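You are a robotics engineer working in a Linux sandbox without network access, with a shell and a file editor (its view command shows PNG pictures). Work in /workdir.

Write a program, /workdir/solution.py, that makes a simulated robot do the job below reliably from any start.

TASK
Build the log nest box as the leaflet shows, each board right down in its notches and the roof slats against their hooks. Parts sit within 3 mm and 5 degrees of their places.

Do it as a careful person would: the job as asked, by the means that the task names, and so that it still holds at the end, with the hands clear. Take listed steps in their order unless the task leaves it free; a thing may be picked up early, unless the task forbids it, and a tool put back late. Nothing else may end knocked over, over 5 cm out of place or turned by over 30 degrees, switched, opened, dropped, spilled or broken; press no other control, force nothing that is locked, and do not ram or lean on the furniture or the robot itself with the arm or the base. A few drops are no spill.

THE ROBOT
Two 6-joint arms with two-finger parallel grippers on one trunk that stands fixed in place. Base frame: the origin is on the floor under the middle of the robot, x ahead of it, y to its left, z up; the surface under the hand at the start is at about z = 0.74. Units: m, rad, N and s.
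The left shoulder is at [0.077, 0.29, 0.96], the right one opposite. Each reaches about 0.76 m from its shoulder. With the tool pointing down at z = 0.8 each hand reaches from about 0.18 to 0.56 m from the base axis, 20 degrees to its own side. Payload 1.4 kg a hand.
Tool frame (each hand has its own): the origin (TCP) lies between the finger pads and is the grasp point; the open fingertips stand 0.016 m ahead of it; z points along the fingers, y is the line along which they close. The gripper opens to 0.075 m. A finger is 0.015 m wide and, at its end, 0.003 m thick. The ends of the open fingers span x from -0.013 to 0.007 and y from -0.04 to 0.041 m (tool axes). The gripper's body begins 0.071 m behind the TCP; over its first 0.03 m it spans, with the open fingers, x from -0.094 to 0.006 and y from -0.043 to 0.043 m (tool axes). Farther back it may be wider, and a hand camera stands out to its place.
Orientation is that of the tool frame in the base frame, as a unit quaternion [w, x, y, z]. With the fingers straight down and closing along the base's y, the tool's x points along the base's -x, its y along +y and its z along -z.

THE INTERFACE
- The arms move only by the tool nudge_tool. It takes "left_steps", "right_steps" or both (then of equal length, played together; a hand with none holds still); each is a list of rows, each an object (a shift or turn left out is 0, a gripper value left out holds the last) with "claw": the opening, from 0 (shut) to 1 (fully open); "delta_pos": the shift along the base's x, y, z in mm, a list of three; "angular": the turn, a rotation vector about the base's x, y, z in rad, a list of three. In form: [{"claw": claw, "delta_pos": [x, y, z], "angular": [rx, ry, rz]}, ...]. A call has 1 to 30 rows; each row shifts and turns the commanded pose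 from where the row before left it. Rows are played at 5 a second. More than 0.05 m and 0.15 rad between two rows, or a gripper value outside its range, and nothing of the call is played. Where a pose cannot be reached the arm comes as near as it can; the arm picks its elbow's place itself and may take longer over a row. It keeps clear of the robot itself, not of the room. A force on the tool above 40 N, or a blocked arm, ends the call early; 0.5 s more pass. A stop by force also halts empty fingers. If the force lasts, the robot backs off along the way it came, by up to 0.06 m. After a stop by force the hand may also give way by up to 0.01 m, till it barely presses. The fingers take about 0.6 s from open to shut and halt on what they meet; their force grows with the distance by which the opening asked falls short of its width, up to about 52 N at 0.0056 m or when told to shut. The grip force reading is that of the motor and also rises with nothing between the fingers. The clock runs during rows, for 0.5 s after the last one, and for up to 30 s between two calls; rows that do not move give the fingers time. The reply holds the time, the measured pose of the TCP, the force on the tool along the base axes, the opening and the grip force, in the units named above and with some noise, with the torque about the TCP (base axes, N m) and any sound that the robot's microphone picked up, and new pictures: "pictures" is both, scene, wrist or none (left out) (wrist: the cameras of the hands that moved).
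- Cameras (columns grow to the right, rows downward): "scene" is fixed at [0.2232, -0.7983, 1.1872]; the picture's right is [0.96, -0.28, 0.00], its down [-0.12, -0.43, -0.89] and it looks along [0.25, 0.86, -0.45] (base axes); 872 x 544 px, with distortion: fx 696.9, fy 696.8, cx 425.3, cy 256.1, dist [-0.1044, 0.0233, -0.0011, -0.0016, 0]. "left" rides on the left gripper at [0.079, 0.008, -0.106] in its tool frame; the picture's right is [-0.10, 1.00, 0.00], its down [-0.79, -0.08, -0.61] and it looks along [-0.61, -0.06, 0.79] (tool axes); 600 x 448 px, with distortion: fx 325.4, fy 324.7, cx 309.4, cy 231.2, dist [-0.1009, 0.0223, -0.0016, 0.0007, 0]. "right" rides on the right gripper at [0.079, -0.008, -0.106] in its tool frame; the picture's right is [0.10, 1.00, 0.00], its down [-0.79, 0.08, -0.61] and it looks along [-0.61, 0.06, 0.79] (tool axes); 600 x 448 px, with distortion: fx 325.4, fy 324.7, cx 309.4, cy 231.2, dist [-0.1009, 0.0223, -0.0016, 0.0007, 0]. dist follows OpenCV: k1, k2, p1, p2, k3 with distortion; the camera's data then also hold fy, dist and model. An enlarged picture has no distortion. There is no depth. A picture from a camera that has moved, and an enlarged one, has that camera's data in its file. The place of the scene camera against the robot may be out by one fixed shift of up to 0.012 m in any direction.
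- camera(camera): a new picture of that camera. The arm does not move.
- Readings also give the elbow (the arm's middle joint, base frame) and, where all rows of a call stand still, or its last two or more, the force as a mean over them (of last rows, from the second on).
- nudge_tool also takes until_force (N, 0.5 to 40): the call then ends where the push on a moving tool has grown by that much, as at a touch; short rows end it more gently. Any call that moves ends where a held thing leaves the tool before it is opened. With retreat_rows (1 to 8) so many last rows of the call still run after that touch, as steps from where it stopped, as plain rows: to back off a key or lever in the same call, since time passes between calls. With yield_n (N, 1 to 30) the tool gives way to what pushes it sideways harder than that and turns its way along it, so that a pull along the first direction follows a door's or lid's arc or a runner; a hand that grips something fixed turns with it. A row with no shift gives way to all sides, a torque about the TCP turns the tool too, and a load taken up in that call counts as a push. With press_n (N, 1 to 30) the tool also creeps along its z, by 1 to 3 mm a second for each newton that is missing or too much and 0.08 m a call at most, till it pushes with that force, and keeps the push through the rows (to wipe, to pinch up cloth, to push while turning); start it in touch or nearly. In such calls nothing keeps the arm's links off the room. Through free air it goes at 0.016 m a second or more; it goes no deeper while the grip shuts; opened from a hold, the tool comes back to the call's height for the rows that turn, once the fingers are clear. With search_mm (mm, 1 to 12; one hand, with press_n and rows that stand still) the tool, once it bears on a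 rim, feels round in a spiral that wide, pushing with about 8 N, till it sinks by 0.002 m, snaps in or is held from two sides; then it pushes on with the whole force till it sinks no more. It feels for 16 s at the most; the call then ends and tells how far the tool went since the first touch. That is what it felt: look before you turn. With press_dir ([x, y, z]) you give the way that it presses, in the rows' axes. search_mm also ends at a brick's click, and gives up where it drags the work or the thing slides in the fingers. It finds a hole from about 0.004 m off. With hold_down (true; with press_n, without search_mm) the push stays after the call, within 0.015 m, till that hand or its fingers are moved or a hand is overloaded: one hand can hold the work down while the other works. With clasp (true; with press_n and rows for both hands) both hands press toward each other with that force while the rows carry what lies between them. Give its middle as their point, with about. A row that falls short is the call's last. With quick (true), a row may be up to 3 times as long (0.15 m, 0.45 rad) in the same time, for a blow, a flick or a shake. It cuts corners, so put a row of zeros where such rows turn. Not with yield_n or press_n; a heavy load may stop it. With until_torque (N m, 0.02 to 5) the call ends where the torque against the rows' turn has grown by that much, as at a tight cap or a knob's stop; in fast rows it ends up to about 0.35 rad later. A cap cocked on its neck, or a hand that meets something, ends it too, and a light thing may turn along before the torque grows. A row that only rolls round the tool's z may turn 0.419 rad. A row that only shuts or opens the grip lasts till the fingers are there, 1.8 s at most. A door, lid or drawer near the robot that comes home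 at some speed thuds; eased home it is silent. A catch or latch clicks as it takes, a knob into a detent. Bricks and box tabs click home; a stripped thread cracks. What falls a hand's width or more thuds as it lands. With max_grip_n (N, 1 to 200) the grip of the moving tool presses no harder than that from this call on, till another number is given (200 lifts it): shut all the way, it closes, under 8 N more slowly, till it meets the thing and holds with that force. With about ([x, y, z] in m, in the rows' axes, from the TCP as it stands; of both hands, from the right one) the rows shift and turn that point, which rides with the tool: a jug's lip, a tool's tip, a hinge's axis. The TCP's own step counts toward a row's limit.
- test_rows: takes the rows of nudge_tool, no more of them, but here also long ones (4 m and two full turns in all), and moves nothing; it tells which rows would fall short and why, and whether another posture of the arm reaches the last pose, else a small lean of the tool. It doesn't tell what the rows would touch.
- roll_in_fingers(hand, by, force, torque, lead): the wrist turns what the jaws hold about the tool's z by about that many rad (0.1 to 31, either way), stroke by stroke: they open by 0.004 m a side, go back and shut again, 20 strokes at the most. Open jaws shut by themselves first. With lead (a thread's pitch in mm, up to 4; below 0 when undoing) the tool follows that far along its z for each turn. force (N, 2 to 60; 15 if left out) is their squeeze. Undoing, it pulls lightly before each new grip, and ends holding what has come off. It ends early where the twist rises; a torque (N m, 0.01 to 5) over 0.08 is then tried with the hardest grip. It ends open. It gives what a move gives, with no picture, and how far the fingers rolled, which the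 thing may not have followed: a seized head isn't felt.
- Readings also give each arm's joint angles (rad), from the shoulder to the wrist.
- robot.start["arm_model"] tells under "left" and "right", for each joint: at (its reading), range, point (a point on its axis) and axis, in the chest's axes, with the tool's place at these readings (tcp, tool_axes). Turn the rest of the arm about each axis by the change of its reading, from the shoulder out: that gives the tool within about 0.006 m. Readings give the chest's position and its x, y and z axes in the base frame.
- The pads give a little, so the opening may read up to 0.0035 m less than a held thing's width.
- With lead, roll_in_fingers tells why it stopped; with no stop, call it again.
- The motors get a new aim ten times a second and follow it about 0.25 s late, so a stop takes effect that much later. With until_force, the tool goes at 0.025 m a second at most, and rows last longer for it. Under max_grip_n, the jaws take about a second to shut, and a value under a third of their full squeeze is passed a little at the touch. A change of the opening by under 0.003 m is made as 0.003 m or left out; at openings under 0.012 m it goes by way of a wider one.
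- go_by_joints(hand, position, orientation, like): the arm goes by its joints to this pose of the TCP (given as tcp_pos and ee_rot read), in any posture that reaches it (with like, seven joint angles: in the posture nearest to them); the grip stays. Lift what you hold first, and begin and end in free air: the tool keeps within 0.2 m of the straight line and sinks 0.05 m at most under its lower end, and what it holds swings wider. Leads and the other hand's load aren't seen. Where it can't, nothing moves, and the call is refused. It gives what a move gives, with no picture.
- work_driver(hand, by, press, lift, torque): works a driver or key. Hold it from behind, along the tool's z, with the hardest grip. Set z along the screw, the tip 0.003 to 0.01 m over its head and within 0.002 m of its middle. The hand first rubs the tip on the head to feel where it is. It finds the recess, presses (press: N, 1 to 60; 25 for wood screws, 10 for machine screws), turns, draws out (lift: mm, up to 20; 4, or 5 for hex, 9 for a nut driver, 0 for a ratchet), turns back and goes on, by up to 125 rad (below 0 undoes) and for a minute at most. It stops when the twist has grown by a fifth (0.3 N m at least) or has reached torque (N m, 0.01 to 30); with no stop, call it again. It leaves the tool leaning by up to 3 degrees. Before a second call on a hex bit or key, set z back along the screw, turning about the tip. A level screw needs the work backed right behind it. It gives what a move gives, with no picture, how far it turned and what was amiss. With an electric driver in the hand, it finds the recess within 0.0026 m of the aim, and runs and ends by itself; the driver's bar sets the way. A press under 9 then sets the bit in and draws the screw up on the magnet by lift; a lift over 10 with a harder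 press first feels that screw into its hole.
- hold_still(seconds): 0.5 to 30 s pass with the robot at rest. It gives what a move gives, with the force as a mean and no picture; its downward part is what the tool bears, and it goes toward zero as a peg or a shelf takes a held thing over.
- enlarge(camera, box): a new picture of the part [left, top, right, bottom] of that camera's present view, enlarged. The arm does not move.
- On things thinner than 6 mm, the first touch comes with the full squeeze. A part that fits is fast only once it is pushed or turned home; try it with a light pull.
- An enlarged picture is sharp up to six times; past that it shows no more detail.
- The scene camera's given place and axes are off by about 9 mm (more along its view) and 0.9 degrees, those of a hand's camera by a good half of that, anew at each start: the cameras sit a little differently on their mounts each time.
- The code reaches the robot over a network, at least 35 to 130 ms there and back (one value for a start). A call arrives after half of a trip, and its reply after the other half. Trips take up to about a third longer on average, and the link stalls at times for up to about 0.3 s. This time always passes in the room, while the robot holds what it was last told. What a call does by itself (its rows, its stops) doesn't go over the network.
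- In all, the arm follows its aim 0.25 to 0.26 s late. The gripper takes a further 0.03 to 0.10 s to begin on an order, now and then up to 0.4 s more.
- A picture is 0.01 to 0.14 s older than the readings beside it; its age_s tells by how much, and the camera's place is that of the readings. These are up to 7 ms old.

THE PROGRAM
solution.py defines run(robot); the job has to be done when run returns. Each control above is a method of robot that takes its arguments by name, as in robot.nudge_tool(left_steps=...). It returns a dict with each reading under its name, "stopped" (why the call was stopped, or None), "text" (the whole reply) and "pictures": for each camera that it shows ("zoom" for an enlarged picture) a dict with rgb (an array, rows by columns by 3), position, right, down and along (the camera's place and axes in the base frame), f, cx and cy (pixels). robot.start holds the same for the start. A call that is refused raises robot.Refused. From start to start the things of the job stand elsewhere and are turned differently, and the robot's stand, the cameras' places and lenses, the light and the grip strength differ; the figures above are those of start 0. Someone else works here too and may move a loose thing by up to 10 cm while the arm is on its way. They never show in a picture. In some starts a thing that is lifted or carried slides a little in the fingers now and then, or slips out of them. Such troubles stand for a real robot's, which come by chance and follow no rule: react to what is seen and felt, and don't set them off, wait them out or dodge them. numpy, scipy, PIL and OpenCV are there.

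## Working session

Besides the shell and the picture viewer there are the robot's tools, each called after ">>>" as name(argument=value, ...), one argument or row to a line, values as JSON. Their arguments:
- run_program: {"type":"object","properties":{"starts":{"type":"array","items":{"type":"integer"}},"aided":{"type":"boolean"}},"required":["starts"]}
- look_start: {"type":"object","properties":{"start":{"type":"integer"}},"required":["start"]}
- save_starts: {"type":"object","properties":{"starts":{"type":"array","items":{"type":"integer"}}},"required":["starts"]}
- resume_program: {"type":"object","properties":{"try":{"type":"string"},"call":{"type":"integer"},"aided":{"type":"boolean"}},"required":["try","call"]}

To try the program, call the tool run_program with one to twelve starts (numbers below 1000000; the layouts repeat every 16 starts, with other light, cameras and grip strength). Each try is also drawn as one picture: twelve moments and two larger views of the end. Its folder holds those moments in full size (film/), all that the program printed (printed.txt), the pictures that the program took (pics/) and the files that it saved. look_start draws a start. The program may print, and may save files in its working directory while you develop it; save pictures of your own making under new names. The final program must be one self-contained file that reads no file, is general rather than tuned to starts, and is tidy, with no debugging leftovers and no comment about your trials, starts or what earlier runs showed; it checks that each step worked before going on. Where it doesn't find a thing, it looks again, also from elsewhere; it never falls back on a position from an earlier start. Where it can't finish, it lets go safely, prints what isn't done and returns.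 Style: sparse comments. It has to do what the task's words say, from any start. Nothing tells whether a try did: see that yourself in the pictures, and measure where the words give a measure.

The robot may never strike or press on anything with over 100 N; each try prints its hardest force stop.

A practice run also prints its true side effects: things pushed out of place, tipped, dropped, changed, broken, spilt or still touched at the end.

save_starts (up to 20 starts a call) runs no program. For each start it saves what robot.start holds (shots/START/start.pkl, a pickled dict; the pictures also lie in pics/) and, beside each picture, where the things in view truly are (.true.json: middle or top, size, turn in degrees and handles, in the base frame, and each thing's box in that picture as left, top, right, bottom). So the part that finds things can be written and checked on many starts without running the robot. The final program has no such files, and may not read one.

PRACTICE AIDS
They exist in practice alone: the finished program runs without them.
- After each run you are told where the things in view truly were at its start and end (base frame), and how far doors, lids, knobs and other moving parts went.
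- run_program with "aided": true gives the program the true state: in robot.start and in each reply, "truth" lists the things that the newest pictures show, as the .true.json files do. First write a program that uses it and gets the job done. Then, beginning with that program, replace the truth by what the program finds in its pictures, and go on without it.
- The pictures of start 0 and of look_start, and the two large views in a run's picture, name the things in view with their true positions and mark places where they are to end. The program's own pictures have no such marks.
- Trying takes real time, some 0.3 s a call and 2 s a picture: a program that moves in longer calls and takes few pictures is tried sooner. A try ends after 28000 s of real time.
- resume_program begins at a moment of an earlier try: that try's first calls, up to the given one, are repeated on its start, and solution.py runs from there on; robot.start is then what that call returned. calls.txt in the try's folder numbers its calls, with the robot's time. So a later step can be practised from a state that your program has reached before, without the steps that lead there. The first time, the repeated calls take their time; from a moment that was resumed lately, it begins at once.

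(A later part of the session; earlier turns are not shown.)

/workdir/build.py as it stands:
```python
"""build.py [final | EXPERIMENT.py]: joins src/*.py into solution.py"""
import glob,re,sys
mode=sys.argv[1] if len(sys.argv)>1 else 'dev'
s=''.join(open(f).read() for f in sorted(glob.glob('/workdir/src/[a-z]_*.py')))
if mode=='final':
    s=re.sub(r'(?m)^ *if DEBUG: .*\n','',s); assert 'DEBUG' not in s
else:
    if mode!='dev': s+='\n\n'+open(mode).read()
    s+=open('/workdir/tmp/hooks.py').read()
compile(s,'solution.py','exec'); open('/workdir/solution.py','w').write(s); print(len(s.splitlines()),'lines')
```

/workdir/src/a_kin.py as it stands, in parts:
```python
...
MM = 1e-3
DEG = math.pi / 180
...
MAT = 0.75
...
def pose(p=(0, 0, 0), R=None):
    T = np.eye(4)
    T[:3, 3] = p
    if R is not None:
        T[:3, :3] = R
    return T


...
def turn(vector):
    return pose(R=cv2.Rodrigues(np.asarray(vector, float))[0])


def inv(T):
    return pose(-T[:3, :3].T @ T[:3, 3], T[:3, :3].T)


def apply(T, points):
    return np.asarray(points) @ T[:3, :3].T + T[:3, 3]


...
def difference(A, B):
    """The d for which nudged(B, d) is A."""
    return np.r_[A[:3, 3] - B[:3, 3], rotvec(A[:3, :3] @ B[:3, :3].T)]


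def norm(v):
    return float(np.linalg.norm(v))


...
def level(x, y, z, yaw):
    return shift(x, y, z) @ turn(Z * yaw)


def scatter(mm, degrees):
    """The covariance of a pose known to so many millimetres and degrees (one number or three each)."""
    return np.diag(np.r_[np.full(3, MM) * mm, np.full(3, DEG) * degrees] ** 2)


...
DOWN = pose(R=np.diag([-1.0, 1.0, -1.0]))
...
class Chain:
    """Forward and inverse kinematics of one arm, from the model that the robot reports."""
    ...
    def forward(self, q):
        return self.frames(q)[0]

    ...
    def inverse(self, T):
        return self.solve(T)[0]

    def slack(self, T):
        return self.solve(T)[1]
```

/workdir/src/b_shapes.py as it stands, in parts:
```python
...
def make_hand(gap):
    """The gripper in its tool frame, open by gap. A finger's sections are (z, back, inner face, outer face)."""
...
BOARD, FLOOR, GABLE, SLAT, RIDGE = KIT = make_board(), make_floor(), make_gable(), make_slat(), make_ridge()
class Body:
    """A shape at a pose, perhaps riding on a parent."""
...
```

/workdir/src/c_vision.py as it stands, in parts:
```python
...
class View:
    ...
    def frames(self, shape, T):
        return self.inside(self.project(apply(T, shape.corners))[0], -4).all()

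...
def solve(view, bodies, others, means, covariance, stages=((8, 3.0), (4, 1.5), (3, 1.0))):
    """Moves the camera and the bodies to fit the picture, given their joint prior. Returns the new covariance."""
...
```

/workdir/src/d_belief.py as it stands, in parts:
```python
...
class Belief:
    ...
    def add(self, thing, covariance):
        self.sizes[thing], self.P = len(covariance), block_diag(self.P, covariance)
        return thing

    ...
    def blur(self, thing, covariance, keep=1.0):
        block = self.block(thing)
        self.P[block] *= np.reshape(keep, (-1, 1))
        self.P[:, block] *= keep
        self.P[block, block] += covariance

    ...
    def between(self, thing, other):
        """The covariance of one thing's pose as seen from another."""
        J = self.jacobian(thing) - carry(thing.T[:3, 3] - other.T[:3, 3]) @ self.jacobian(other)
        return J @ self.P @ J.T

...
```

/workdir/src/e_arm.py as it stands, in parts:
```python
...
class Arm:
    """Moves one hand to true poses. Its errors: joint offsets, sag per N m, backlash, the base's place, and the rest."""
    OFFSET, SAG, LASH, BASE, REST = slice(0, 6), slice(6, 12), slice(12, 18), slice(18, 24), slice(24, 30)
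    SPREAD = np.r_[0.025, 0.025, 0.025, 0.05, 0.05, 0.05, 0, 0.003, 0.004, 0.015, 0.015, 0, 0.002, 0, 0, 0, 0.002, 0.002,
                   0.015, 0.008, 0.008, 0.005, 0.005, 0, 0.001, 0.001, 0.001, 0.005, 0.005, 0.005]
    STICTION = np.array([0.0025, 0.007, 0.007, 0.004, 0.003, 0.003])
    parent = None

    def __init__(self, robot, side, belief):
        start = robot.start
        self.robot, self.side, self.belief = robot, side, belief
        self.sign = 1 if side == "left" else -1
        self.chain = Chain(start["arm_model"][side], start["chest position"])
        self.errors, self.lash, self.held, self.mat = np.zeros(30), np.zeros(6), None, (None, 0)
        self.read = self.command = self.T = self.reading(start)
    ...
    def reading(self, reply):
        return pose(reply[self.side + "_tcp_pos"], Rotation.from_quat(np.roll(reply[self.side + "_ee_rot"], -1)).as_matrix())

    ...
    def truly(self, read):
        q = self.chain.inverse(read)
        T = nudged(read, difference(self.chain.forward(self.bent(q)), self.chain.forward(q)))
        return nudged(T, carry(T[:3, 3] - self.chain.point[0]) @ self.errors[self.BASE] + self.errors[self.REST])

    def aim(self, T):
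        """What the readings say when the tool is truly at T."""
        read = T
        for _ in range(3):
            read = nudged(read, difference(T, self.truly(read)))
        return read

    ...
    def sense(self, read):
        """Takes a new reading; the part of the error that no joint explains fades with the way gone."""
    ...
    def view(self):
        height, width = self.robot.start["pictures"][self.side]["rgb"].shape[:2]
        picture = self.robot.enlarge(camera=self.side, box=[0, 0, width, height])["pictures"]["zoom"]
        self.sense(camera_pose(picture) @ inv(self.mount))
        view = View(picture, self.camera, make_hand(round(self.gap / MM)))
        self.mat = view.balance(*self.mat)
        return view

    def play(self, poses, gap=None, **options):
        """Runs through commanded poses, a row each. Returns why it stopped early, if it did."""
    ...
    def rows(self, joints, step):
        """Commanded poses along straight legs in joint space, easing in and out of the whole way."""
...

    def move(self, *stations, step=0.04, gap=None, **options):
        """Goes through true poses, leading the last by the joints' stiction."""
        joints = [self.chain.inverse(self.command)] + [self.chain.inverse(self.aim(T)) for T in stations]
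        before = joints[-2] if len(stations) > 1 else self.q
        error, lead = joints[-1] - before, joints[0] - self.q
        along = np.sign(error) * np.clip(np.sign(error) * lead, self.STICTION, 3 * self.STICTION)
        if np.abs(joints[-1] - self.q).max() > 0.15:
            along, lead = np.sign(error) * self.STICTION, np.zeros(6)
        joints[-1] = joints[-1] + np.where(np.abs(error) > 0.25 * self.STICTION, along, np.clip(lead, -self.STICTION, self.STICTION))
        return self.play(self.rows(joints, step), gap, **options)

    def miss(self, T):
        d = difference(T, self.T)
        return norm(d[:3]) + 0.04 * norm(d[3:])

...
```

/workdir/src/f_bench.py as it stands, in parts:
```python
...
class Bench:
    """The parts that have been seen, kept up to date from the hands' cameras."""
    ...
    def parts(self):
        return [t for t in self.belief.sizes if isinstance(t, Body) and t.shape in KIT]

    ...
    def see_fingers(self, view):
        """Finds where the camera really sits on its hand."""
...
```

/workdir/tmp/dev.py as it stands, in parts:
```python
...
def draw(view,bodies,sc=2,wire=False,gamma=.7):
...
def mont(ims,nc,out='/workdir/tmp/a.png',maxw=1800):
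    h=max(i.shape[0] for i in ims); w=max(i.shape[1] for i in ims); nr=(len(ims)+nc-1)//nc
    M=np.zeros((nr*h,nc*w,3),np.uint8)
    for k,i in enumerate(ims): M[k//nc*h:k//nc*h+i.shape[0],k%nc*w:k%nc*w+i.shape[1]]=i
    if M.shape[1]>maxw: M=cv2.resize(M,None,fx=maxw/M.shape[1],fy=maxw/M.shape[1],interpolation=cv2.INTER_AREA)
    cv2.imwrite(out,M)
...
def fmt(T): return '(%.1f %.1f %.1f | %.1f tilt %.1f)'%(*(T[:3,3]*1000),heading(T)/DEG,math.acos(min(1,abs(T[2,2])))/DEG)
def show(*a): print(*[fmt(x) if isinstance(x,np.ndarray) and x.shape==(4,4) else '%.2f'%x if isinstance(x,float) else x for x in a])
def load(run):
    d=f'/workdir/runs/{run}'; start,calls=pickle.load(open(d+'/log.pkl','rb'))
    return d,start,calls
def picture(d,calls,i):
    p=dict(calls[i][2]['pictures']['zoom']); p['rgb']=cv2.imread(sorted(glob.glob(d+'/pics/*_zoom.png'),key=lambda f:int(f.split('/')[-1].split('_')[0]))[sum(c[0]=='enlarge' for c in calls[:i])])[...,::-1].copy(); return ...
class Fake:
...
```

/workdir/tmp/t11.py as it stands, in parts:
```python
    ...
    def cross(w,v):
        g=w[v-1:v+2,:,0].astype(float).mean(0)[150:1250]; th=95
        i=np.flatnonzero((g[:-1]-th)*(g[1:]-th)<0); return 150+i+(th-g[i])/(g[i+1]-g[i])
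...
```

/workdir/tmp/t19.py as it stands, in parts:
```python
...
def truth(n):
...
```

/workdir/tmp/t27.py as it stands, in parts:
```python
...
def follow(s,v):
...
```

View /workdir/tmp/a.png

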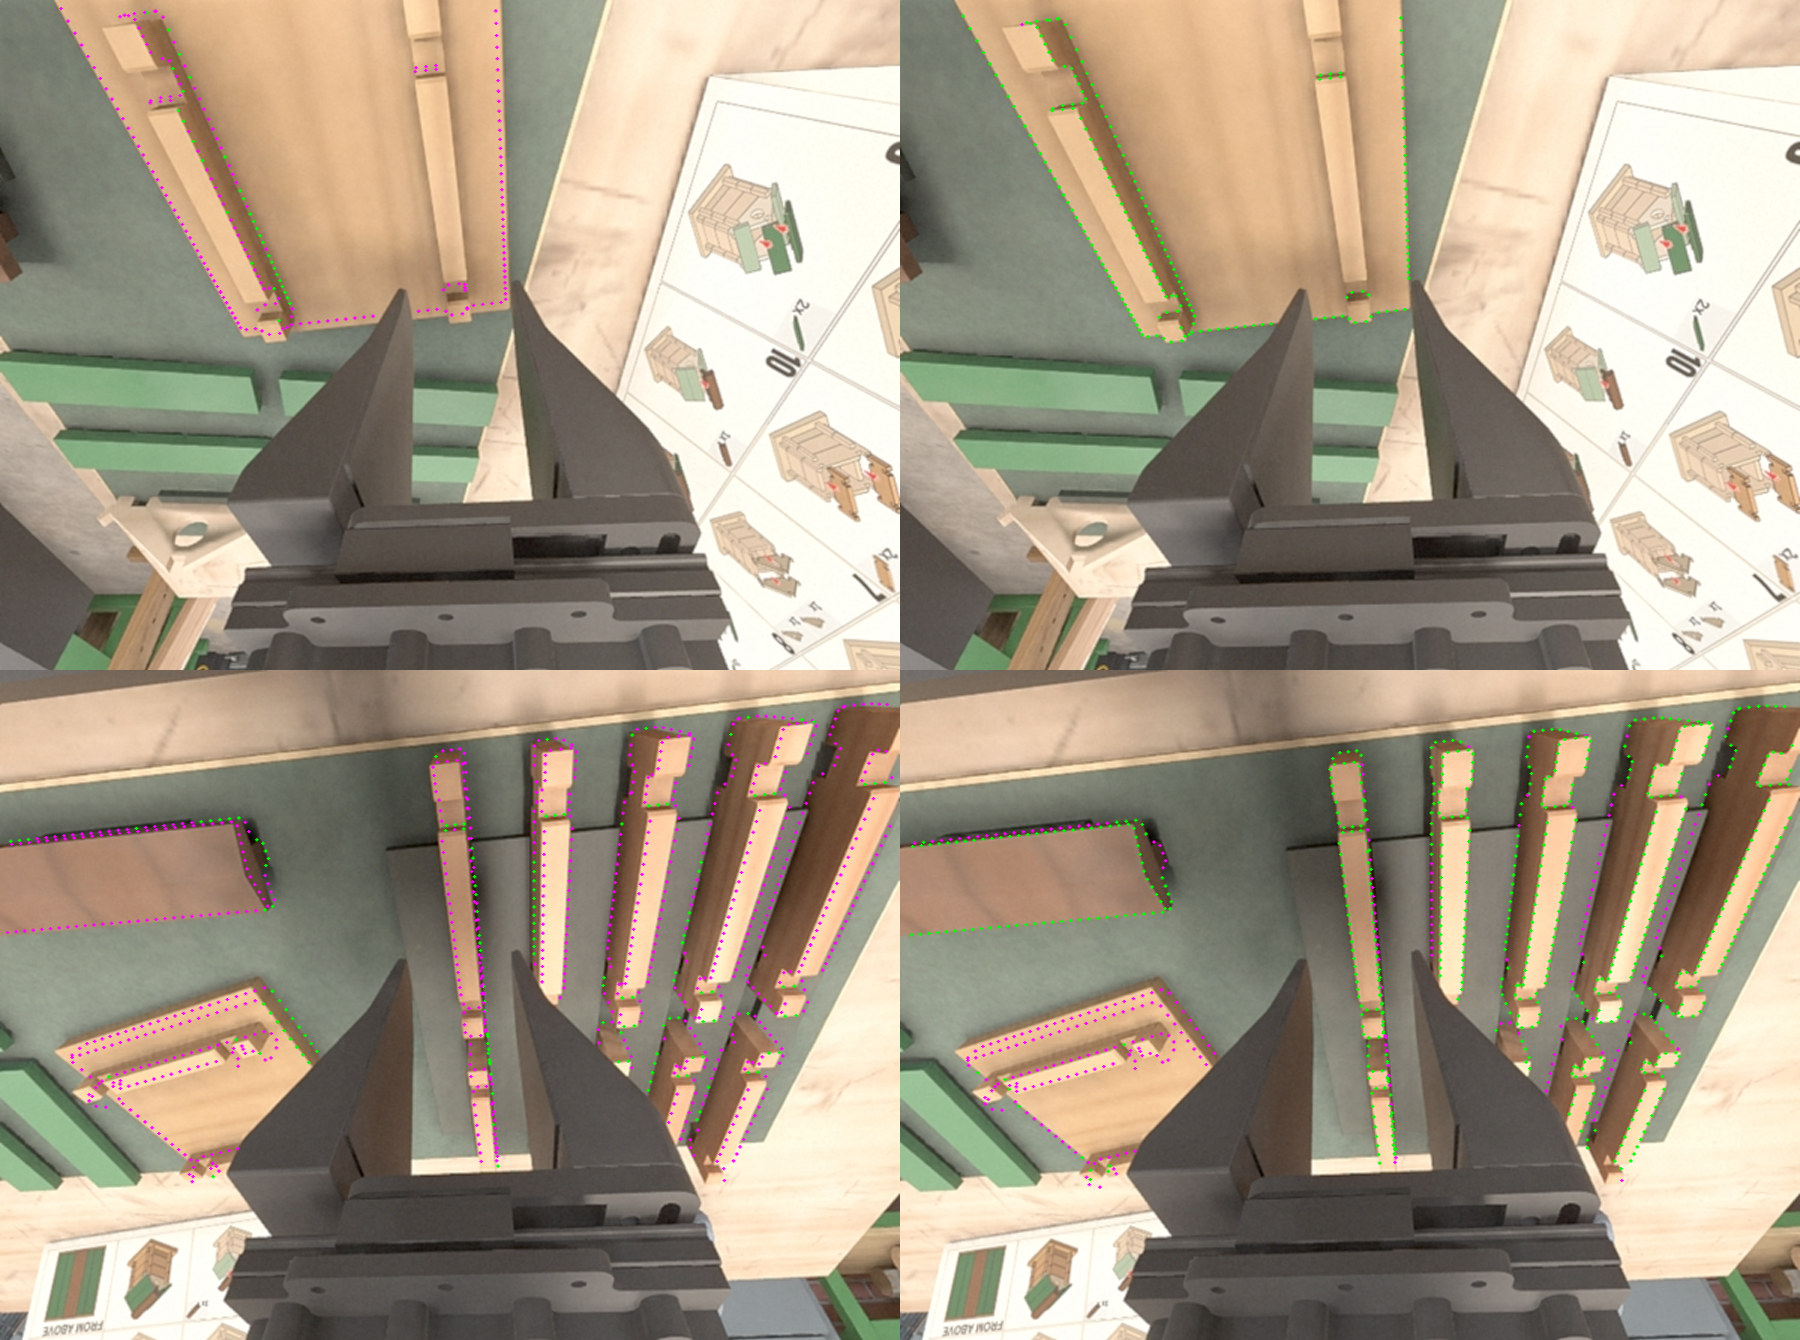

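```bash
cd /workdir && cat > tmp/t28.py <<'E'
exec(open('/workdir/tmp/t19.py').read().split("if __name__")[0])
d,start,calls=load('009_start0');r=Fake(start);B=Bench(r);ims=[]
for s,T in truth(0): B.belief.add(Body(s,T),scatter((.3,.3,.3),.3))
F=[p for p in B.parts if p.shape is FLOOR][0]
for i,c in enumerate(calls[:34]):
    if c[0]=='nudge_tool':
        arm=B.arms['right_steps' in c[1]];arm.sense(arm.reading(c[2]))
        if i==26: F.local=level(.414,-.003,MAT,-76*DEG);B.belief.blur(F,scatter((8,8,.3),(.2,.2,2)))
    else:
        arm=B.arms[c[1]['camera']=='right'];r.pic=picture(d,calls,i);v=arm.view()
        if 19<i<27: continue
        if i==28: B.belief.blur(arm,np.diag(np.r_[np.zeros(24),[.006]*3,[.01]*3]**2))
        if i==30: B.belief.blur(F,scatter((8,8,.3),(.2,.2,2)))
        if i<12: B.see_fingers(v)
        A=arm.T;seen,dbt=B.follow(v)
        show(i+1,len(seen),len(dbt),'step',difference(arm.T,A)*1000,'true-read',difference(arm.T,arm.read)*1000,'F',F.T,'age',r.pic['age_s'])
        if i==28: ims.append(draw(v,B.parts,1.2))
a=B.arms[0];print(a.errors.reshape(5,6)*1000,difference(a.camera.local,a.mount)*1000)
print(calls[27][2]['text'][-500:])
mont(ims,2)
E
OMP_NUM_THREADS=1 python3 tmp/t28.py
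```

```text
1 15 0 step [  5.03   9.82  -1.68  84.95  18.76 -38.82] true-read [  4.75   9.87  -1.8   85.19  20.32 -39.07] F (392.9 31.9 750.0 | -26.2 tilt 0.0) age 0.03
2 10 0 step [  2.6   -9.48   1.59 -41.13  63.94 -56.85] true-read [  2.95  -8.88   2.02 -37.84  61.52 -54.79] F (393.0 31.7 749.9 | -26.2 tilt 0.1) age 0.02
5 14 0 step [-0.33 -1.09 -2.82 -1.46 -1.78 -0.99] true-read [  3.11   8.55  -0.57  78.    30.   -40.76] F (393.0 31.7 749.9 | -26.2 tilt 0.1) age 0.02
7 10 0 step [-1.7  -1.04  0.44  2.51  4.24  1.75] true-read [  2.01   6.28  -3.4   88.51  26.73 -24.15] F (393.0 31.7 749.9 | -26.2 tilt 0.0) age 0.03
9 11 0 step [  2.9    0.66   0.78 -12.39 -13.15  -2.72] true-read [ -0.02  -2.46   0.79  26.78  62.38 -39.01] F (393.0 31.7 749.8 | -26.2 tilt 0.1) age 0.04
11 7 0 step [-0.23  0.47 -0.27  5.99  0.57 -0.71] true-read [  3.31   8.33  -3.28  91.61  16.91 -36.77] F (393.0 31.6 749.8 | -26.2 tilt 0.1) age 0.03
13 4 0 step [ 1.06  1.05 -0.16  3.53  0.37  1.66] true-read [  3.93  10.5   -3.17  93.95  16.85 -35.2 ] F (393.0 31.6 749.8 | -26.2 tilt 0.1) age 0.02
17 4 0 step [-0.86 -0.9  -0.65  0.45  0.22 -2.38] true-read [  2.79   9.38  -3.87  93.41  17.24 -37.87] F (393.0 31.6 749.8 | -26.2 tilt 0.1) age 0.04
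29 5 0 step [-9.74  1.1  -4.74  2.57  9.15 -3.36] true-read [ -5.65   8.11  -9.82  97.36  17.46 -35.03] F (410.0 -5.2 750.0 | -76.4 tilt 0.0) age 0.01
31 9 1 step [ 0.54  0.45 -0.37  3.82  1.73 -0.38] true-read [  3.24  10.95  -3.02  87.55  22.4  -39.79] F (408.7 -5.1 750.1 | -76.1 tilt 0.0) age 0.02
34 9 0 step [ 0.66  0.28  0.31 -2.98 -2.86  2.66] true-read [  4.51  12.58  -2.46  84.01  19.35 -32.54] F (408.7 -5.1 750.1 | -76.1 tilt 0.1) age 0.02
[[ 22.75  -3.82   2.    50.18  57.14 -15.55]
 [  0.     1.04   1.09   9.11   2.26   0.  ]
 [ -2.55   0.     0.     0.    -1.71  -0.61]
 [ 15.43  -0.9   -2.07   6.31  -8.79   0.  ]
 [  0.02   0.53  -0.34  -0.54  -0.09   1.38]] [-4.64  1.1  -2.46  9.29  7.6  -5.89]

left_elbow: [0.269, 0.1343, 1.0549]
right_tcp_pos: [0.2189, -0.5002, 0.97]
right_ee_rot: [-0.003, 0.383, 0.924, -0.002]
right_force: [1.0, 0.4, 0.3]
right_torque: [-0.04, 0.03, 0.01]
right_finger_gap: 0.0749
right_grip_force: 0.0
right_joint angles: [-0.88, 0.108, 0.0, 1.752, 1.285, 1.576, -0.093]
right_elbow: [0.091, -0.3371, 1.222]
left joints allow a turn about the tool's z of: [1.396, 0.0]
chest position: [-0.0001, 0.0, 0.9598]
chest axes: [[1.0, 0.0, 0.0], [0.0, 1.0, 0.0], [0.0, 0.0, 1.0]]
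```

```bash
cd /workdir && python3 - <<'E'
s=open('src/e_arm.py').read()
a=s.index('    def move(self');b=s.index('    def miss(self')
s=s[:a]+'''    def move(self, *stations, step=0.04, gap=None, **options):
        """Goes through true poses."""
        joints = [self.chain.inverse(T) for T in [self.command] + [self.aim(T) for T in stations]]
        return self.play(self.rows(joints, step), gap, **options)

'''+s[b:]
s=s.replace("    STICTION = np.array([0.0025, 0.007, 0.007, 0.004, 0.003, 0.003])\n","")
open('src/e_arm.py','w').write(s)
E
cat > tmp/exp7.py <<'E'
def tool(x,y,z,yaw=0,pitch=0,roll=0): return level(x,y,z,yaw*DEG)@DOWN@turn(Y*pitch*DEG)@turn(X*roll*DEG)
def run(robot):
    B=Bench(robot); L,R=B.arms; rng=np.random.default_rng(1)
    L.view(); R.view()
    R.move(tool(.22,-.5,.97,-45,0))
    for arm in (L,R):
        s=arm.sign;P=[]
        while len(P)<45:
            T=tool(rng.uniform(.22,.55),s*rng.uniform(-.1,.4),rng.uniform(.87,.97),s*rng.uniform(-120,90),rng.uniform(-35,10),rng.uniform(-35,35)*(rng.random()<.5))
            c=T@arm.mount;spot=c[:3,3]+apply(pose(R=c[:3,:3]),[0,-.3,1])*(c[2,3]-MAT)/-apply(pose(R=c[:3,:3]),[0,-.3,1])[2]
            sl=arm.chain.slack(T)
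            if .004<sl and (sl<.03 or len(P)%2) and .24<spot[0]<.52 and abs(spot[1])<.35 and apply(T,make_hand(75).corners)[:,2].min()>.85: P.append(T)
        while P:
            k=int(np.argmin([np.abs(arm.chain.inverse(T)-arm.q).max() for T in P])); arm.move(P.pop(k)); arm.view()
        arm.move(tool(.3,s*.35,.97,0,0),tool(.22,s*.5,.97,s*45,0))
E
python3 build.py tmp/exp7.py
```

```text
1058 lines
```

>>> run_program(
  starts=[0,7],
)

```text
start 0: the program ran to its end; ended at 177 s after 185 calls; force stops 0; side effects: none; picture: runs/011_start0/film.png
truly, at the start (base frame, m): nest box floor middle [0.393, 0.032, 0.767], turned -26.0 degrees; notched wall board middle [0.27, 0.191, 0.77], turned 0.0 degrees; notched wall board middle [0.442, 0.19, 0.77], turned 0.0 degrees; notched wall board middle [0.27, 0.236, 0.77], turned 0.0 degrees; notched wall board middle [0.442, 0.235, 0.77], turned 0.0 degrees; notched wall board middle [0.27, 0.281, 0.77], turned 0.0 degrees; notched wall board middle [0.442, 0.28, 0.77], turned 0.0 degrees; notched wall board middle [0.27, 0.326, 0.77], turned 0.0 degrees; notched wall board middle [0.442, 0.325, 0.77], turned 0.0 degrees; notched wall board middle [0.27, 0.371, 0.77], turned 0.0 degrees; notched wall board middle [0.442, 0.37, 0.77], turned 0.0 degrees; entrance gable middle [0.272, -0.329, 0.781], turned 0.0 degrees; plain gable middle [0.44, -0.33, 0.781], turned 0.0 degrees; green roof slat middle [0.271, -0.159, 0.757], turned -90.0 degrees; green roof slat middle [0.441, -0.16, 0.757], turned -90.0 degrees; green roof slat middle [0.271, -0.239, 0.757], turned -90.0 degrees
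truly, at the end (base frame, m): nest box floor middle [0.393, 0.032, 0.767], turned -26.0 degrees; notched wall board middle [0.27, 0.191, 0.77], turned 0.0 degrees; notched wall board middle [0.442, 0.19, 0.77], turned 0.0 degrees; notched wall board middle [0.27, 0.236, 0.77], turned 0.0 degrees; notched wall board middle [0.442, 0.235, 0.77], turned 0.0 degrees; notched wall board middle [0.27, 0.281, 0.77], turned 0.0 degrees; notched wall board middle [0.442, 0.28, 0.77], turned 0.0 degrees; notched wall board middle [0.27, 0.326, 0.77], turned 0.0 degrees; notched wall board middle [0.442, 0.325, 0.77], turned 0.0 degrees; notched wall board middle [0.27, 0.371, 0.77], turned 0.0 degrees; notched wall board middle [0.442, 0.37, 0.77], turned 0.0 degrees; entrance gable middle [0.272, -0.329, 0.781], turned 0.0 degrees; plain gable middle [0.44, -0.33, 0.781], turned 0.0 degrees; green roof slat middle [0.271, -0.159, 0.757], turned -90.0 degrees; green roof slat middle [0.441, -0.16, 0.757], turned -90.0 degrees; green roof slat middle [0.271, -0.239, 0.757], turned -90.0 degrees
calls 185, real 315 s, in calls 312 s

start 7: the program ran to its end; ended at 198 s after 185 calls; force stops 0; side effects: none; picture: runs/011_start7/film.png
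truly, at the start (base frame, m): nest box floor middle [0.414, 0.0, 0.767], turned 91.0 degrees; notched wall board middle [0.299, 0.153, 0.77], turned -2.0 degrees; notched wall board middle [0.471, 0.146, 0.77], turned -2.0 degrees; notched wall board middle [0.301, 0.198, 0.77], turned -2.0 degrees; notched wall board middle [0.473, 0.191, 0.77], turned -2.0 degrees; notched wall board middle [0.303, 0.243, 0.77], turned -2.0 degrees; notched wall board middle [0.475, 0.236, 0.77], turned -2.0 degrees; notched wall board middle [0.305, 0.288, 0.77], turned -2.0 degrees; notched wall board middle [0.476, 0.281, 0.77], turned -2.0 degrees; notched wall board middle [0.306, 0.333, 0.77], turned -2.0 degrees; notched wall board middle [0.478, 0.326, 0.77], turned -2.0 degrees; entrance gable middle [0.282, -0.367, 0.781], turned -2.0 degrees; plain gable middle [0.45, -0.373, 0.781], turned -2.0 degrees; green roof slat middle [0.287, -0.197, 0.757], turned -92.0 degrees; green roof slat middle [0.457, -0.204, 0.757], turned -92.0 degrees; green roof slat middle [0.284, -0.277, 0.757], turned -92.0 degrees
truly, at the end (base frame, m): nest box floor middle [0.414, 0.0, 0.767], turned 91.0 degrees; notched wall board middle [0.299, 0.153, 0.77], turned -2.0 degrees; notched wall board middle [0.471, 0.146, 0.77], turned -2.0 degrees; notched wall board middle [0.301, 0.198, 0.77], turned -2.0 degrees; notched wall board middle [0.473, 0.191, 0.77], turned -2.0 degrees; notched wall board middle [0.303, 0.243, 0.77], turned -2.0 degrees; notched wall board middle [0.475, 0.236, 0.77], turned -2.0 degrees; notched wall board middle [0.305, 0.288, 0.77], turned -2.0 degrees; notched wall board middle [0.476, 0.281, 0.77], turned -2.0 degrees; notched wall board middle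 [0.306, 0.333, 0.77], turned -2.0 degrees; notched wall board middle [0.478, 0.326, 0.77], turned -2.0 degrees; entrance gable middle [0.282, -0.367, 0.781], turned -2.0 degrees; plain gable middle [0.45, -0.373, 0.781], turned -2.0 degrees; green roof slat middle [0.287, -0.197, 0.757], turned -92.0 degrees; green roof slat middle [0.457, -0.204, 0.757], turned -92.0 degrees; green roof slat middle [0.284, -0.277, 0.757], turned -92.0 degrees
calls 185, real 347 s, in calls 344 s
```

```bash
cd /workdir && cat > tmp/t29.py <<'E'
exec(open('/workdir/tmp/t19.py').read().split("if __name__")[0])
n=int(sys.argv[1]);d,start,calls=load(f'011_start{n}');r=Fake(start)
Arm.SPREAD[24:]=[.005,.005,.005,.012,.012,.012]
B=Bench(r);out=[]
for s,T in truth(n): B.belief.add(Body(s,T),scatter((.4,.4,.2),.3))
for i,c in enumerate(calls):
    if c[0]=='nudge_tool':
        arm=B.arms['right_steps' in c[1]];arm.sense(arm.reading(c[2]));last=c[2]
    else:
        arm=B.arms[c[1]['camera']=='right'];r.pic=picture(d,calls,i);v=arm.view()
        if i<2 or i%20==0: B.see_fingers(v)
        A=arm.T;seen,dbt=B.follow(v)
        if i>2: out.append(dict(side=arm.side,cam=arm.camera.T,read=arm.read,q=np.array(last[arm.side+'_joint angles'])[Chain.JOINTS],lash=arm.lash.copy(),n=len(seen),d=len(dbt),step=difference(arm.T,A),C=B.belief.between(arm.camera,B.parts[0]),age=r.pic['age_s'],force=last[arm.side+'_force']))
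pickle.dump((out,{a.side:a.camera.local for a in B.arms}),open(f'tmp/cal{n}.pkl','wb'))
for a in B.arms:
    o=[x for x in out if x['side']==a.side];print(n,a.side,'step rms',np.sqrt(np.mean([x['step']**2 for x in o[5:]],0))*1000,'doubted',sum(x['d'] for x in o));print(a.errors.reshape(5,6)[:4]*1000)
E
export OMP_NUM_THREADS=1; python3 tmp/t29.py 0 > tmp/o1.txt 2>&1 & python3 tmp/t29.py 7; wait; cat tmp/o1.txt
```

```text
7 left step rms [2.02 1.69 0.96 4.3  2.46 2.  ] doubted 0
[[ -2.56  -4.11   0.    66.6  -24.85  31.78]
 [  0.     1.02   1.08  12.04   4.11   0.  ]
 [ -2.64   0.     0.     0.    -1.02  -0.2 ]
 [ 16.63   6.14  -2.66   2.67  -8.22   0.  ]]
7 right step rms [0.78 1.06 1.19 5.21 2.05 2.18] doubted 0
[[ -6.83   4.74  -1.84  52.64 -24.16 -13.96]
 [  0.     0.82   1.07  13.7    4.8    0.  ]
 [ -1.86   0.     0.     0.    -0.92  -0.19]
 [ 14.09  -0.37  -0.13  -5.01  -8.58   0.  ]]
0 left step rms [1.06 1.14 1.15 5.27 3.36 2.52] doubted 0
[[ 19.27   0.34   0.52  48.59  58.85 -19.13]
 [  0.     0.82   1.05  12.68   4.02   0.  ]
 [ -1.31   0.     0.     0.    -1.03  -0.44]
 [ 13.77  -2.25  -2.12   6.99 -10.68   0.  ]]
0 right step rms [1.09 1.08 0.74 3.29 1.92 1.81] doubted 0
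[[-1.41  0.66 -1.01 66.48 -9.6  50.8 ]
 [ 0.    0.47  0.71 11.92  6.66  0.  ]
 [-1.98  0.    0.    0.   -0.69 -0.43]
 [17.26 -3.23 -0.1   0.82 -3.16  0.  ]]
```

```bash
cd /workdir && cat > tmp/t30.py <<'E'
exec(open('/workdir/tmp/dev.py').read())
np.set_printoptions(precision=3)
d,start,calls=load('009_start0');B=Bench(Fake(start));a=B.arms[0]
for i in (15,21,23,25,26,27,29):
    r=calls[i][2];T=a.reading(r);print(i+1,r['clock'],r['left_joint angles'],a.chain.inverse(T),a.chain.slack(T).round(3),fmt(T),[k for k in r if 'reach' in k])
out,m=pickle.load(open('tmp/cal0.pkl','rb'))
o=[x for x in out if x['side']=='left'];q0=np.array(calls[27][2]['left_joint angles'])[Chain.JOINTS]
np.set_printoptions(precision=2)
for x in sorted(o,key=lambda x:np.abs(x['q']-q0).sum())[:6]: print(x['q'],difference(x['cam']@inv(m['left']),x['read'])*1000,x['step'][:3]*1000)
E
python3 tmp/t30.py
```

```text
16 28.7 [0.539, 0.826, 0.0, 1.337, 0.915, 1.497, 0.119] [0.54  0.825 1.336 0.914 1.499 0.119] 0.076 (414.2 67.7 810.7 | 155.9 tilt 5.6) []
22 32.7 [0.539, 0.846, 0.0, 1.323, 0.929, 1.513, 0.122] [0.539 0.847 1.322 0.929 1.512 0.122] 0.074 (413.2 70.8 805.0 | 156.1 tilt 4.2) []
24 35.0 [0.67, 1.326, 0.0, 0.379, 1.37, 1.511, -0.62] [ 0.671  1.337  0.358  1.381  1.512 -0.618] 0.001 (467.2 -3.0 806.9 | 106.1 tilt 5.0) []
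26 36.2 [0.677, 1.279, 0.0, 0.545, 1.248, 1.506, -0.614] [ 0.677  1.28   0.544  1.248  1.507 -0.614] 0.006 (463.6 -5.7 788.9 | 105.9 tilt 5.4) []
27 37.2 [0.675, 1.288, 0.0, 0.532, 1.253, 1.506, -0.616] [ 0.676  1.284  0.539  1.249  1.507 -0.616] 0.006 (464.3 -5.3 788.2 | 105.9 tilt 5.4) []
28 38.7 [0.67, 1.204, 0.0, 0.319, 1.457, 1.511, -0.62] [ 0.67   1.196  0.334  1.45   1.511 -0.619] 0.001 (470.4 -5.7 882.2 | 105.6 tilt 9.9) []
30 42.0 [0.422, -0.021, 0.0, 2.239, 0.873, 1.501, 0.461] [ 0.422 -0.022  2.238  0.875  1.502  0.46 ] 0.132 (246.7 182.2 883.9 | -177.9 tilt 4.9) []
[ 0.37  0.87  0.69  1.47  1.53 -0.53] [  0.69   4.07  -2.08  87.03  27.24 -31.63] [-1.47 -0.36 -0.09]
[ 0.55  0.92  0.84  1.44  1.69 -1.12] [  4.2    4.72   1.26  94.78  17.97 -38.18] [-0.51  0.48  0.73]
[ 0.08  0.9   0.83  1.47  1.66 -0.81] [  2.8   -1.27   2.66  64.73  48.47 -42.51] [ 0.61 -1.83  0.31]
[ 0.47  0.84  0.89  1.27  1.32 -1.02] [  0.36   5.39  -4.7   98.36  17.47 -32.85] [-1.01 -0.44  0.81]
[ 1.05  0.72  1.    1.4   1.54 -0.97] [  9.53   9.42  -4.44 102.33 -33.77 -36.08] [ 0.13  0.1  -1.14]
[0.21 1.01 0.69 1.46 1.54 0.33] [ -2.35   1.43  -2.9   71.21  40.19 -42.51] [-2.56 -3.82  1.03]
```

```bash
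cd /workdir && cat >> tmp/t30.py <<'E'
T=a.reading(calls[27][2]);print([round(T[2,3]+sum(r['delta_pos'][2] for r in calls[29][1]['left_steps'][:k])/1000,3) for k in range(13)])
E
python3 tmp/t30.py | tail -1; OMP_NUM_THREADS=1 python3 tmp/t28.py > /dev/null
```

```text
[np.float64(0.882), np.float64(0.893), np.float64(0.905), np.float64(0.914), np.float64(0.921), np.float64(0.926), np.float64(0.928), np.float64(0.926), np.float64(0.922), np.float64(0.915), np.float64(0.904), np.float64(0.89), np.float64(0.882)]
```

View /workdir/tmp/a.png

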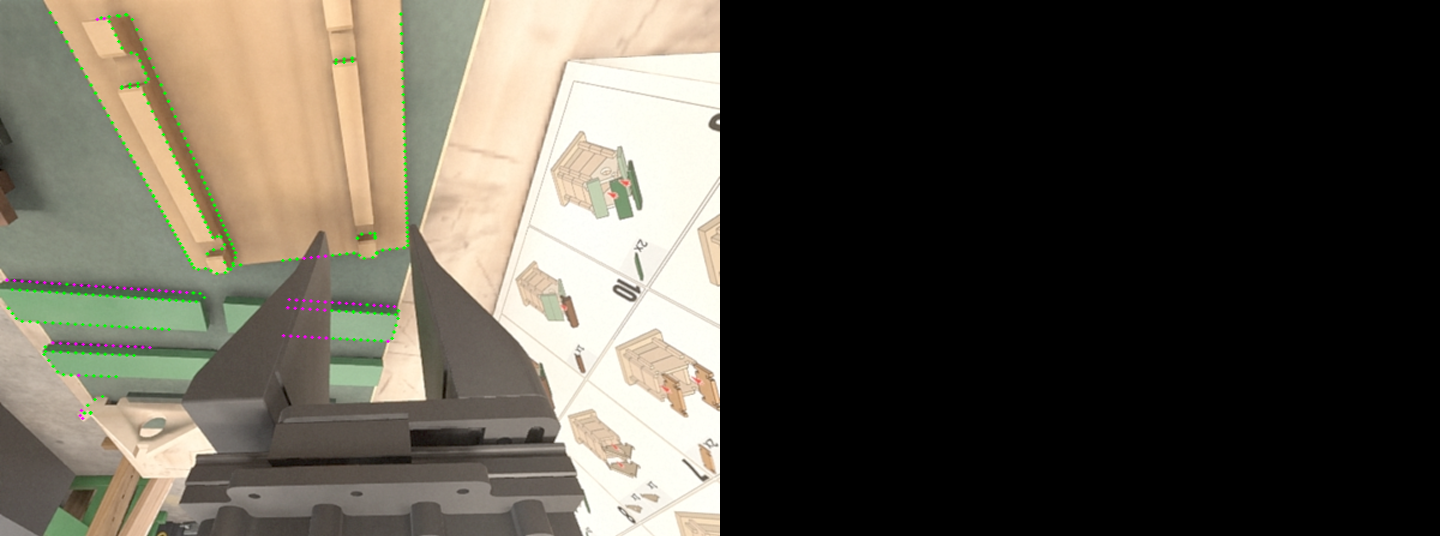

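```bash
cd /workdir && cat > tmp/t31.py <<'E'
exec(open('/workdir/tmp/dev.py').read())
from scipy.optimize import least_squares
for n in (0,7):
  out,m=pickle.load(open(f'tmp/cal{n}.pkl','rb'));d,start,calls=load(f'011_start{n}');B=Bench(Fake(start))
  for a in B.arms:
    o=[x for x in out if x['side']==a.side and x['n']>=4];sp=Arm.SPREAD[:24]
    def res(p,o):
        a.errors[:24]=p*sp;R=[]
        for x in o:
            a.lash=x['lash'];R.append(difference(x['cam']@inv(m[a.side]),a.truly(x['read'])))
        return np.array(R)
    far=[x for x in o if x['q'][2]>1.0]
    p=least_squares(lambda p:np.r_[(res(p,far)/np.r_[[.0007]*3,[.003]*3]).ravel(),p],np.zeros(24)).x
    print(n,a.side,len(far),'rms',res(p,far).std(0)*1000,'base',a.errors[18:21]*1000)
    for x in sorted(o,key=lambda x:x['q'][2])[:6]: print('   q3 %.2f q2 %.2f q1 %.2f'%(x['q'][2],x['q'][1],x['q'][0]),res(p,[x])[0]*1000)
E
python3 tmp/t31.py
```

```text
0 left 36 rms [0.54 0.59 0.43 2.19 1.89 1.24] base [15.24 -1.52 -2.41]
   q3 0.68 q2 1.01 q1 0.37 [-3.84  1.34 -2.01 -5.58  1.53 -0.22]
   q3 0.69 q2 1.01 q1 0.21 [-3.39 -0.13 -2.48 -5.38  1.83  0.19]
   q3 0.69 q2 0.87 q1 0.37 [-1.71 -0.2  -1.38 -2.87 -0.07  0.15]
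   q3 0.72 q2 1.00 q1 0.77 [-0.94  1.12  1.11 -4.02 -2.04 -1.9 ]
   q3 0.79 q2 0.95 q1 0.61 [-0.62  1.33 -0.99 -2.52  0.64 -1.04]
   q3 0.83 q2 0.90 q1 0.08 [-0.78  0.1  -1.57 -1.49  0.76  1.45]
0 right 33 rms [0.54 0.91 0.42 1.75 1.5  1.02] base [18.54 -3.58 -3.39]
   q3 0.71 q2 0.93 q1 0.69 [-0.66 -0.96 -0.25 -1.27  0.59  0.95]
   q3 0.75 q2 0.99 q1 0.48 [-3.04  1.31 -1.43 -1.71  0.7   4.23]
   q3 0.81 q2 0.95 q1 1.03 [-0.37  1.78  0.15  2.32 -2.85  3.73]
   q3 0.85 q2 0.92 q1 0.60 [-0.71 -0.99  0.97  4.21 -0.46  1.03]
   q3 0.87 q2 0.75 q1 0.74 [-0.26 -0.5   1.42  1.34 -2.08 -0.07]
   q3 0.92 q2 0.90 q1 0.38 [-1.47 -0.16  0.47 -2.65 -1.4  -0.74]
7 left 35 rms [0.46 0.48 0.35 1.65 1.73 1.07] base [18.31  6.94 -2.46]
   q3 0.61 q2 0.94 q1 0.59 [-4.56 -0.23 -1.04 -2.75 -1.03 -2.1 ]
   q3 0.68 q2 1.00 q1 0.37 [-6.46 -3.1  -1.   -1.97 -0.75 -4.03]
   q3 0.69 q2 1.01 q1 0.21 [-7.38 -4.28 -2.22 -0.92  1.33 -5.42]
   q3 0.71 q2 0.86 q1 0.37 [-3.28 -2.02 -1.13  1.2  -1.34 -2.26]
   q3 0.73 q2 1.00 q1 0.77 [-0.58  1.94  0.49  0.79 -0.8  -0.83]
   q3 0.78 q2 0.93 q1 0.09 [-4.88 -4.33 -1.83  0.08  1.56 -3.87]
7 right 34 rms [0.53 0.59 0.36 2.03 1.5  1.4 ] base [14.79 -0.82 -2.21]
   q3 0.68 q2 0.95 q1 0.69 [-1.26 -1.02 -1.4  -3.59  2.39  0.61]
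   q3 0.74 q2 1.00 q1 0.48 [-1.75  0.25  0.14  4.65 -4.21  1.45]
   q3 0.83 q2 0.94 q1 1.03 [-0.42  0.12 -0.01 -0.74  0.15  0.28]
   q3 0.85 q2 0.77 q1 0.73 [-1.38 -0.29 -0.54 -0.63  2.38  2.24]
   q3 0.86 q2 0.92 q1 0.59 [ 0.   -1.   -0.17  0.5  -1.12  0.5 ]
   q3 0.90 q2 0.73 q1 0.69 [-0.95 -0.54 -0.61 -1.63  2.22 -0.29]
```

```bash
cd /workdir && python3 - <<'E'
s=open('tmp/t31.py').read()
s=s[:s.index("    for x in sorted")]+'''    c=a.errors[18:21].copy();c[2]+=.0
    def row(q,r):
        T,P,A=a.chain.frames(q);J=np.c_[np.cross(A,T[:3,3]-P),A].T;dq=np.linalg.solve(J,np.r_[c,0,0,0]);sv=np.linalg.svd(J)[1][-1]
        print('   q3 %.2f |dq| %.3f max %.3f sv %.3f scale %.2f'%(q[2],norm(dq),abs(dq).max(),sv,1+r[:2]@c[:2]/(c[:2]@c[:2])),'z %.1f'%(r[2]*1000))
    for x in sorted(o,key=lambda x:x['q'][2])[:7]: row(x['q'],res(p,[x])[0])
    if n==0 and a.side=='left':
        for q,e in (([0.67,1.204,0.319,1.457,1.511,-0.62],[-5.65,8.11,-9.82]),):
            T=a.chain.forward(q);row(np.array(q),np.array(e)*MM-difference(a.truly(T),T)[:3])
'''
open('tmp/t32.py','w').write(s)
E
python3 tmp/t32.py
```

```text
0 left 36 rms [0.54 0.59 0.43 2.19 1.89 1.24] base [15.24 -1.52 -2.41]
   q3 0.68 |dq| 0.289 max 0.235 sv 0.044 scale 0.74 z -2.0
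   q3 0.69 |dq| 0.290 max 0.236 sv 0.046 scale 0.78 z -2.5
   q3 0.69 |dq| 0.257 max 0.209 sv 0.046 scale 0.89 z -1.4
   q3 0.72 |dq| 0.213 max 0.172 sv 0.048 scale 0.93 z 1.1
   q3 0.79 |dq| 0.208 max 0.168 sv 0.056 scale 0.95 z -1.0
   q3 0.83 |dq| 0.217 max 0.177 sv 0.060 scale 0.95 z -1.6
   q3 0.84 |dq| 0.192 max 0.156 sv 0.061 scale 0.95 z -0.5
   q3 0.32 |dq| 1.383 max 1.129 sv 0.008 scale 0.42 z -5.2
0 right 33 rms [0.54 0.91 0.42 1.75 1.5  1.02] base [18.54 -3.58 -3.39]
   q3 0.71 |dq| 0.194 max 0.155 sv 0.047 scale 0.98 z -0.3
   q3 0.75 |dq| 0.240 max 0.194 sv 0.052 scale 0.83 z -1.4
   q3 0.81 |dq| 0.100 max 0.069 sv 0.058 scale 0.96 z 0.2
   q3 0.85 |dq| 0.179 max 0.142 sv 0.061 scale 0.97 z 1.0
   q3 0.87 |dq| 0.155 max 0.115 sv 0.063 scale 0.99 z 1.4
   q3 0.92 |dq| 0.204 max 0.163 sv 0.068 scale 0.93 z 0.5
   q3 0.92 |dq| 0.142 max 0.107 sv 0.068 scale 0.98 z -0.8
7 left 35 rms [0.46 0.48 0.35 1.65 1.73 1.07] base [18.31  6.94 -2.46]
   q3 0.61 |dq| 0.249 max 0.199 sv 0.038 scale 0.78 z -1.0
   q3 0.68 |dq| 0.288 max 0.232 sv 0.045 scale 0.64 z -1.0
   q3 0.69 |dq| 0.313 max 0.253 sv 0.046 scale 0.57 z -2.2
   q3 0.71 |dq| 0.247 max 0.198 sv 0.048 scale 0.81 z -1.1
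   q3 0.73 |dq| 0.146 max 0.111 sv 0.050 scale 1.01 z 0.5
   q3 0.78 |dq| 0.277 max 0.225 sv 0.054 scale 0.69 z -1.8
   q3 0.81 |dq| 0.170 max 0.132 sv 0.057 scale 1.03 z -0.2
7 right 34 rms [0.53 0.59 0.36 2.03 1.5  1.4 ] base [14.79 -0.82 -2.21]
   q3 0.68 |dq| 0.194 max 0.157 sv 0.045 scale 0.92 z -1.4
   q3 0.74 |dq| 0.215 max 0.175 sv 0.051 scale 0.88 z 0.1
   q3 0.83 |dq| 0.102 max 0.077 sv 0.060 scale 0.97 z -0.0
   q3 0.85 |dq| 0.147 max 0.113 sv 0.061 scale 0.91 z -0.5
   q3 0.86 |dq| 0.160 max 0.129 sv 0.062 scale 1.00 z -0.2
   q3 0.90 |dq| 0.133 max 0.103 sv 0.066 scale 0.94 z -0.6
   q3 0.92 |dq| 0.171 max 0.138 sv 0.068 scale 0.96 z -0.1
```

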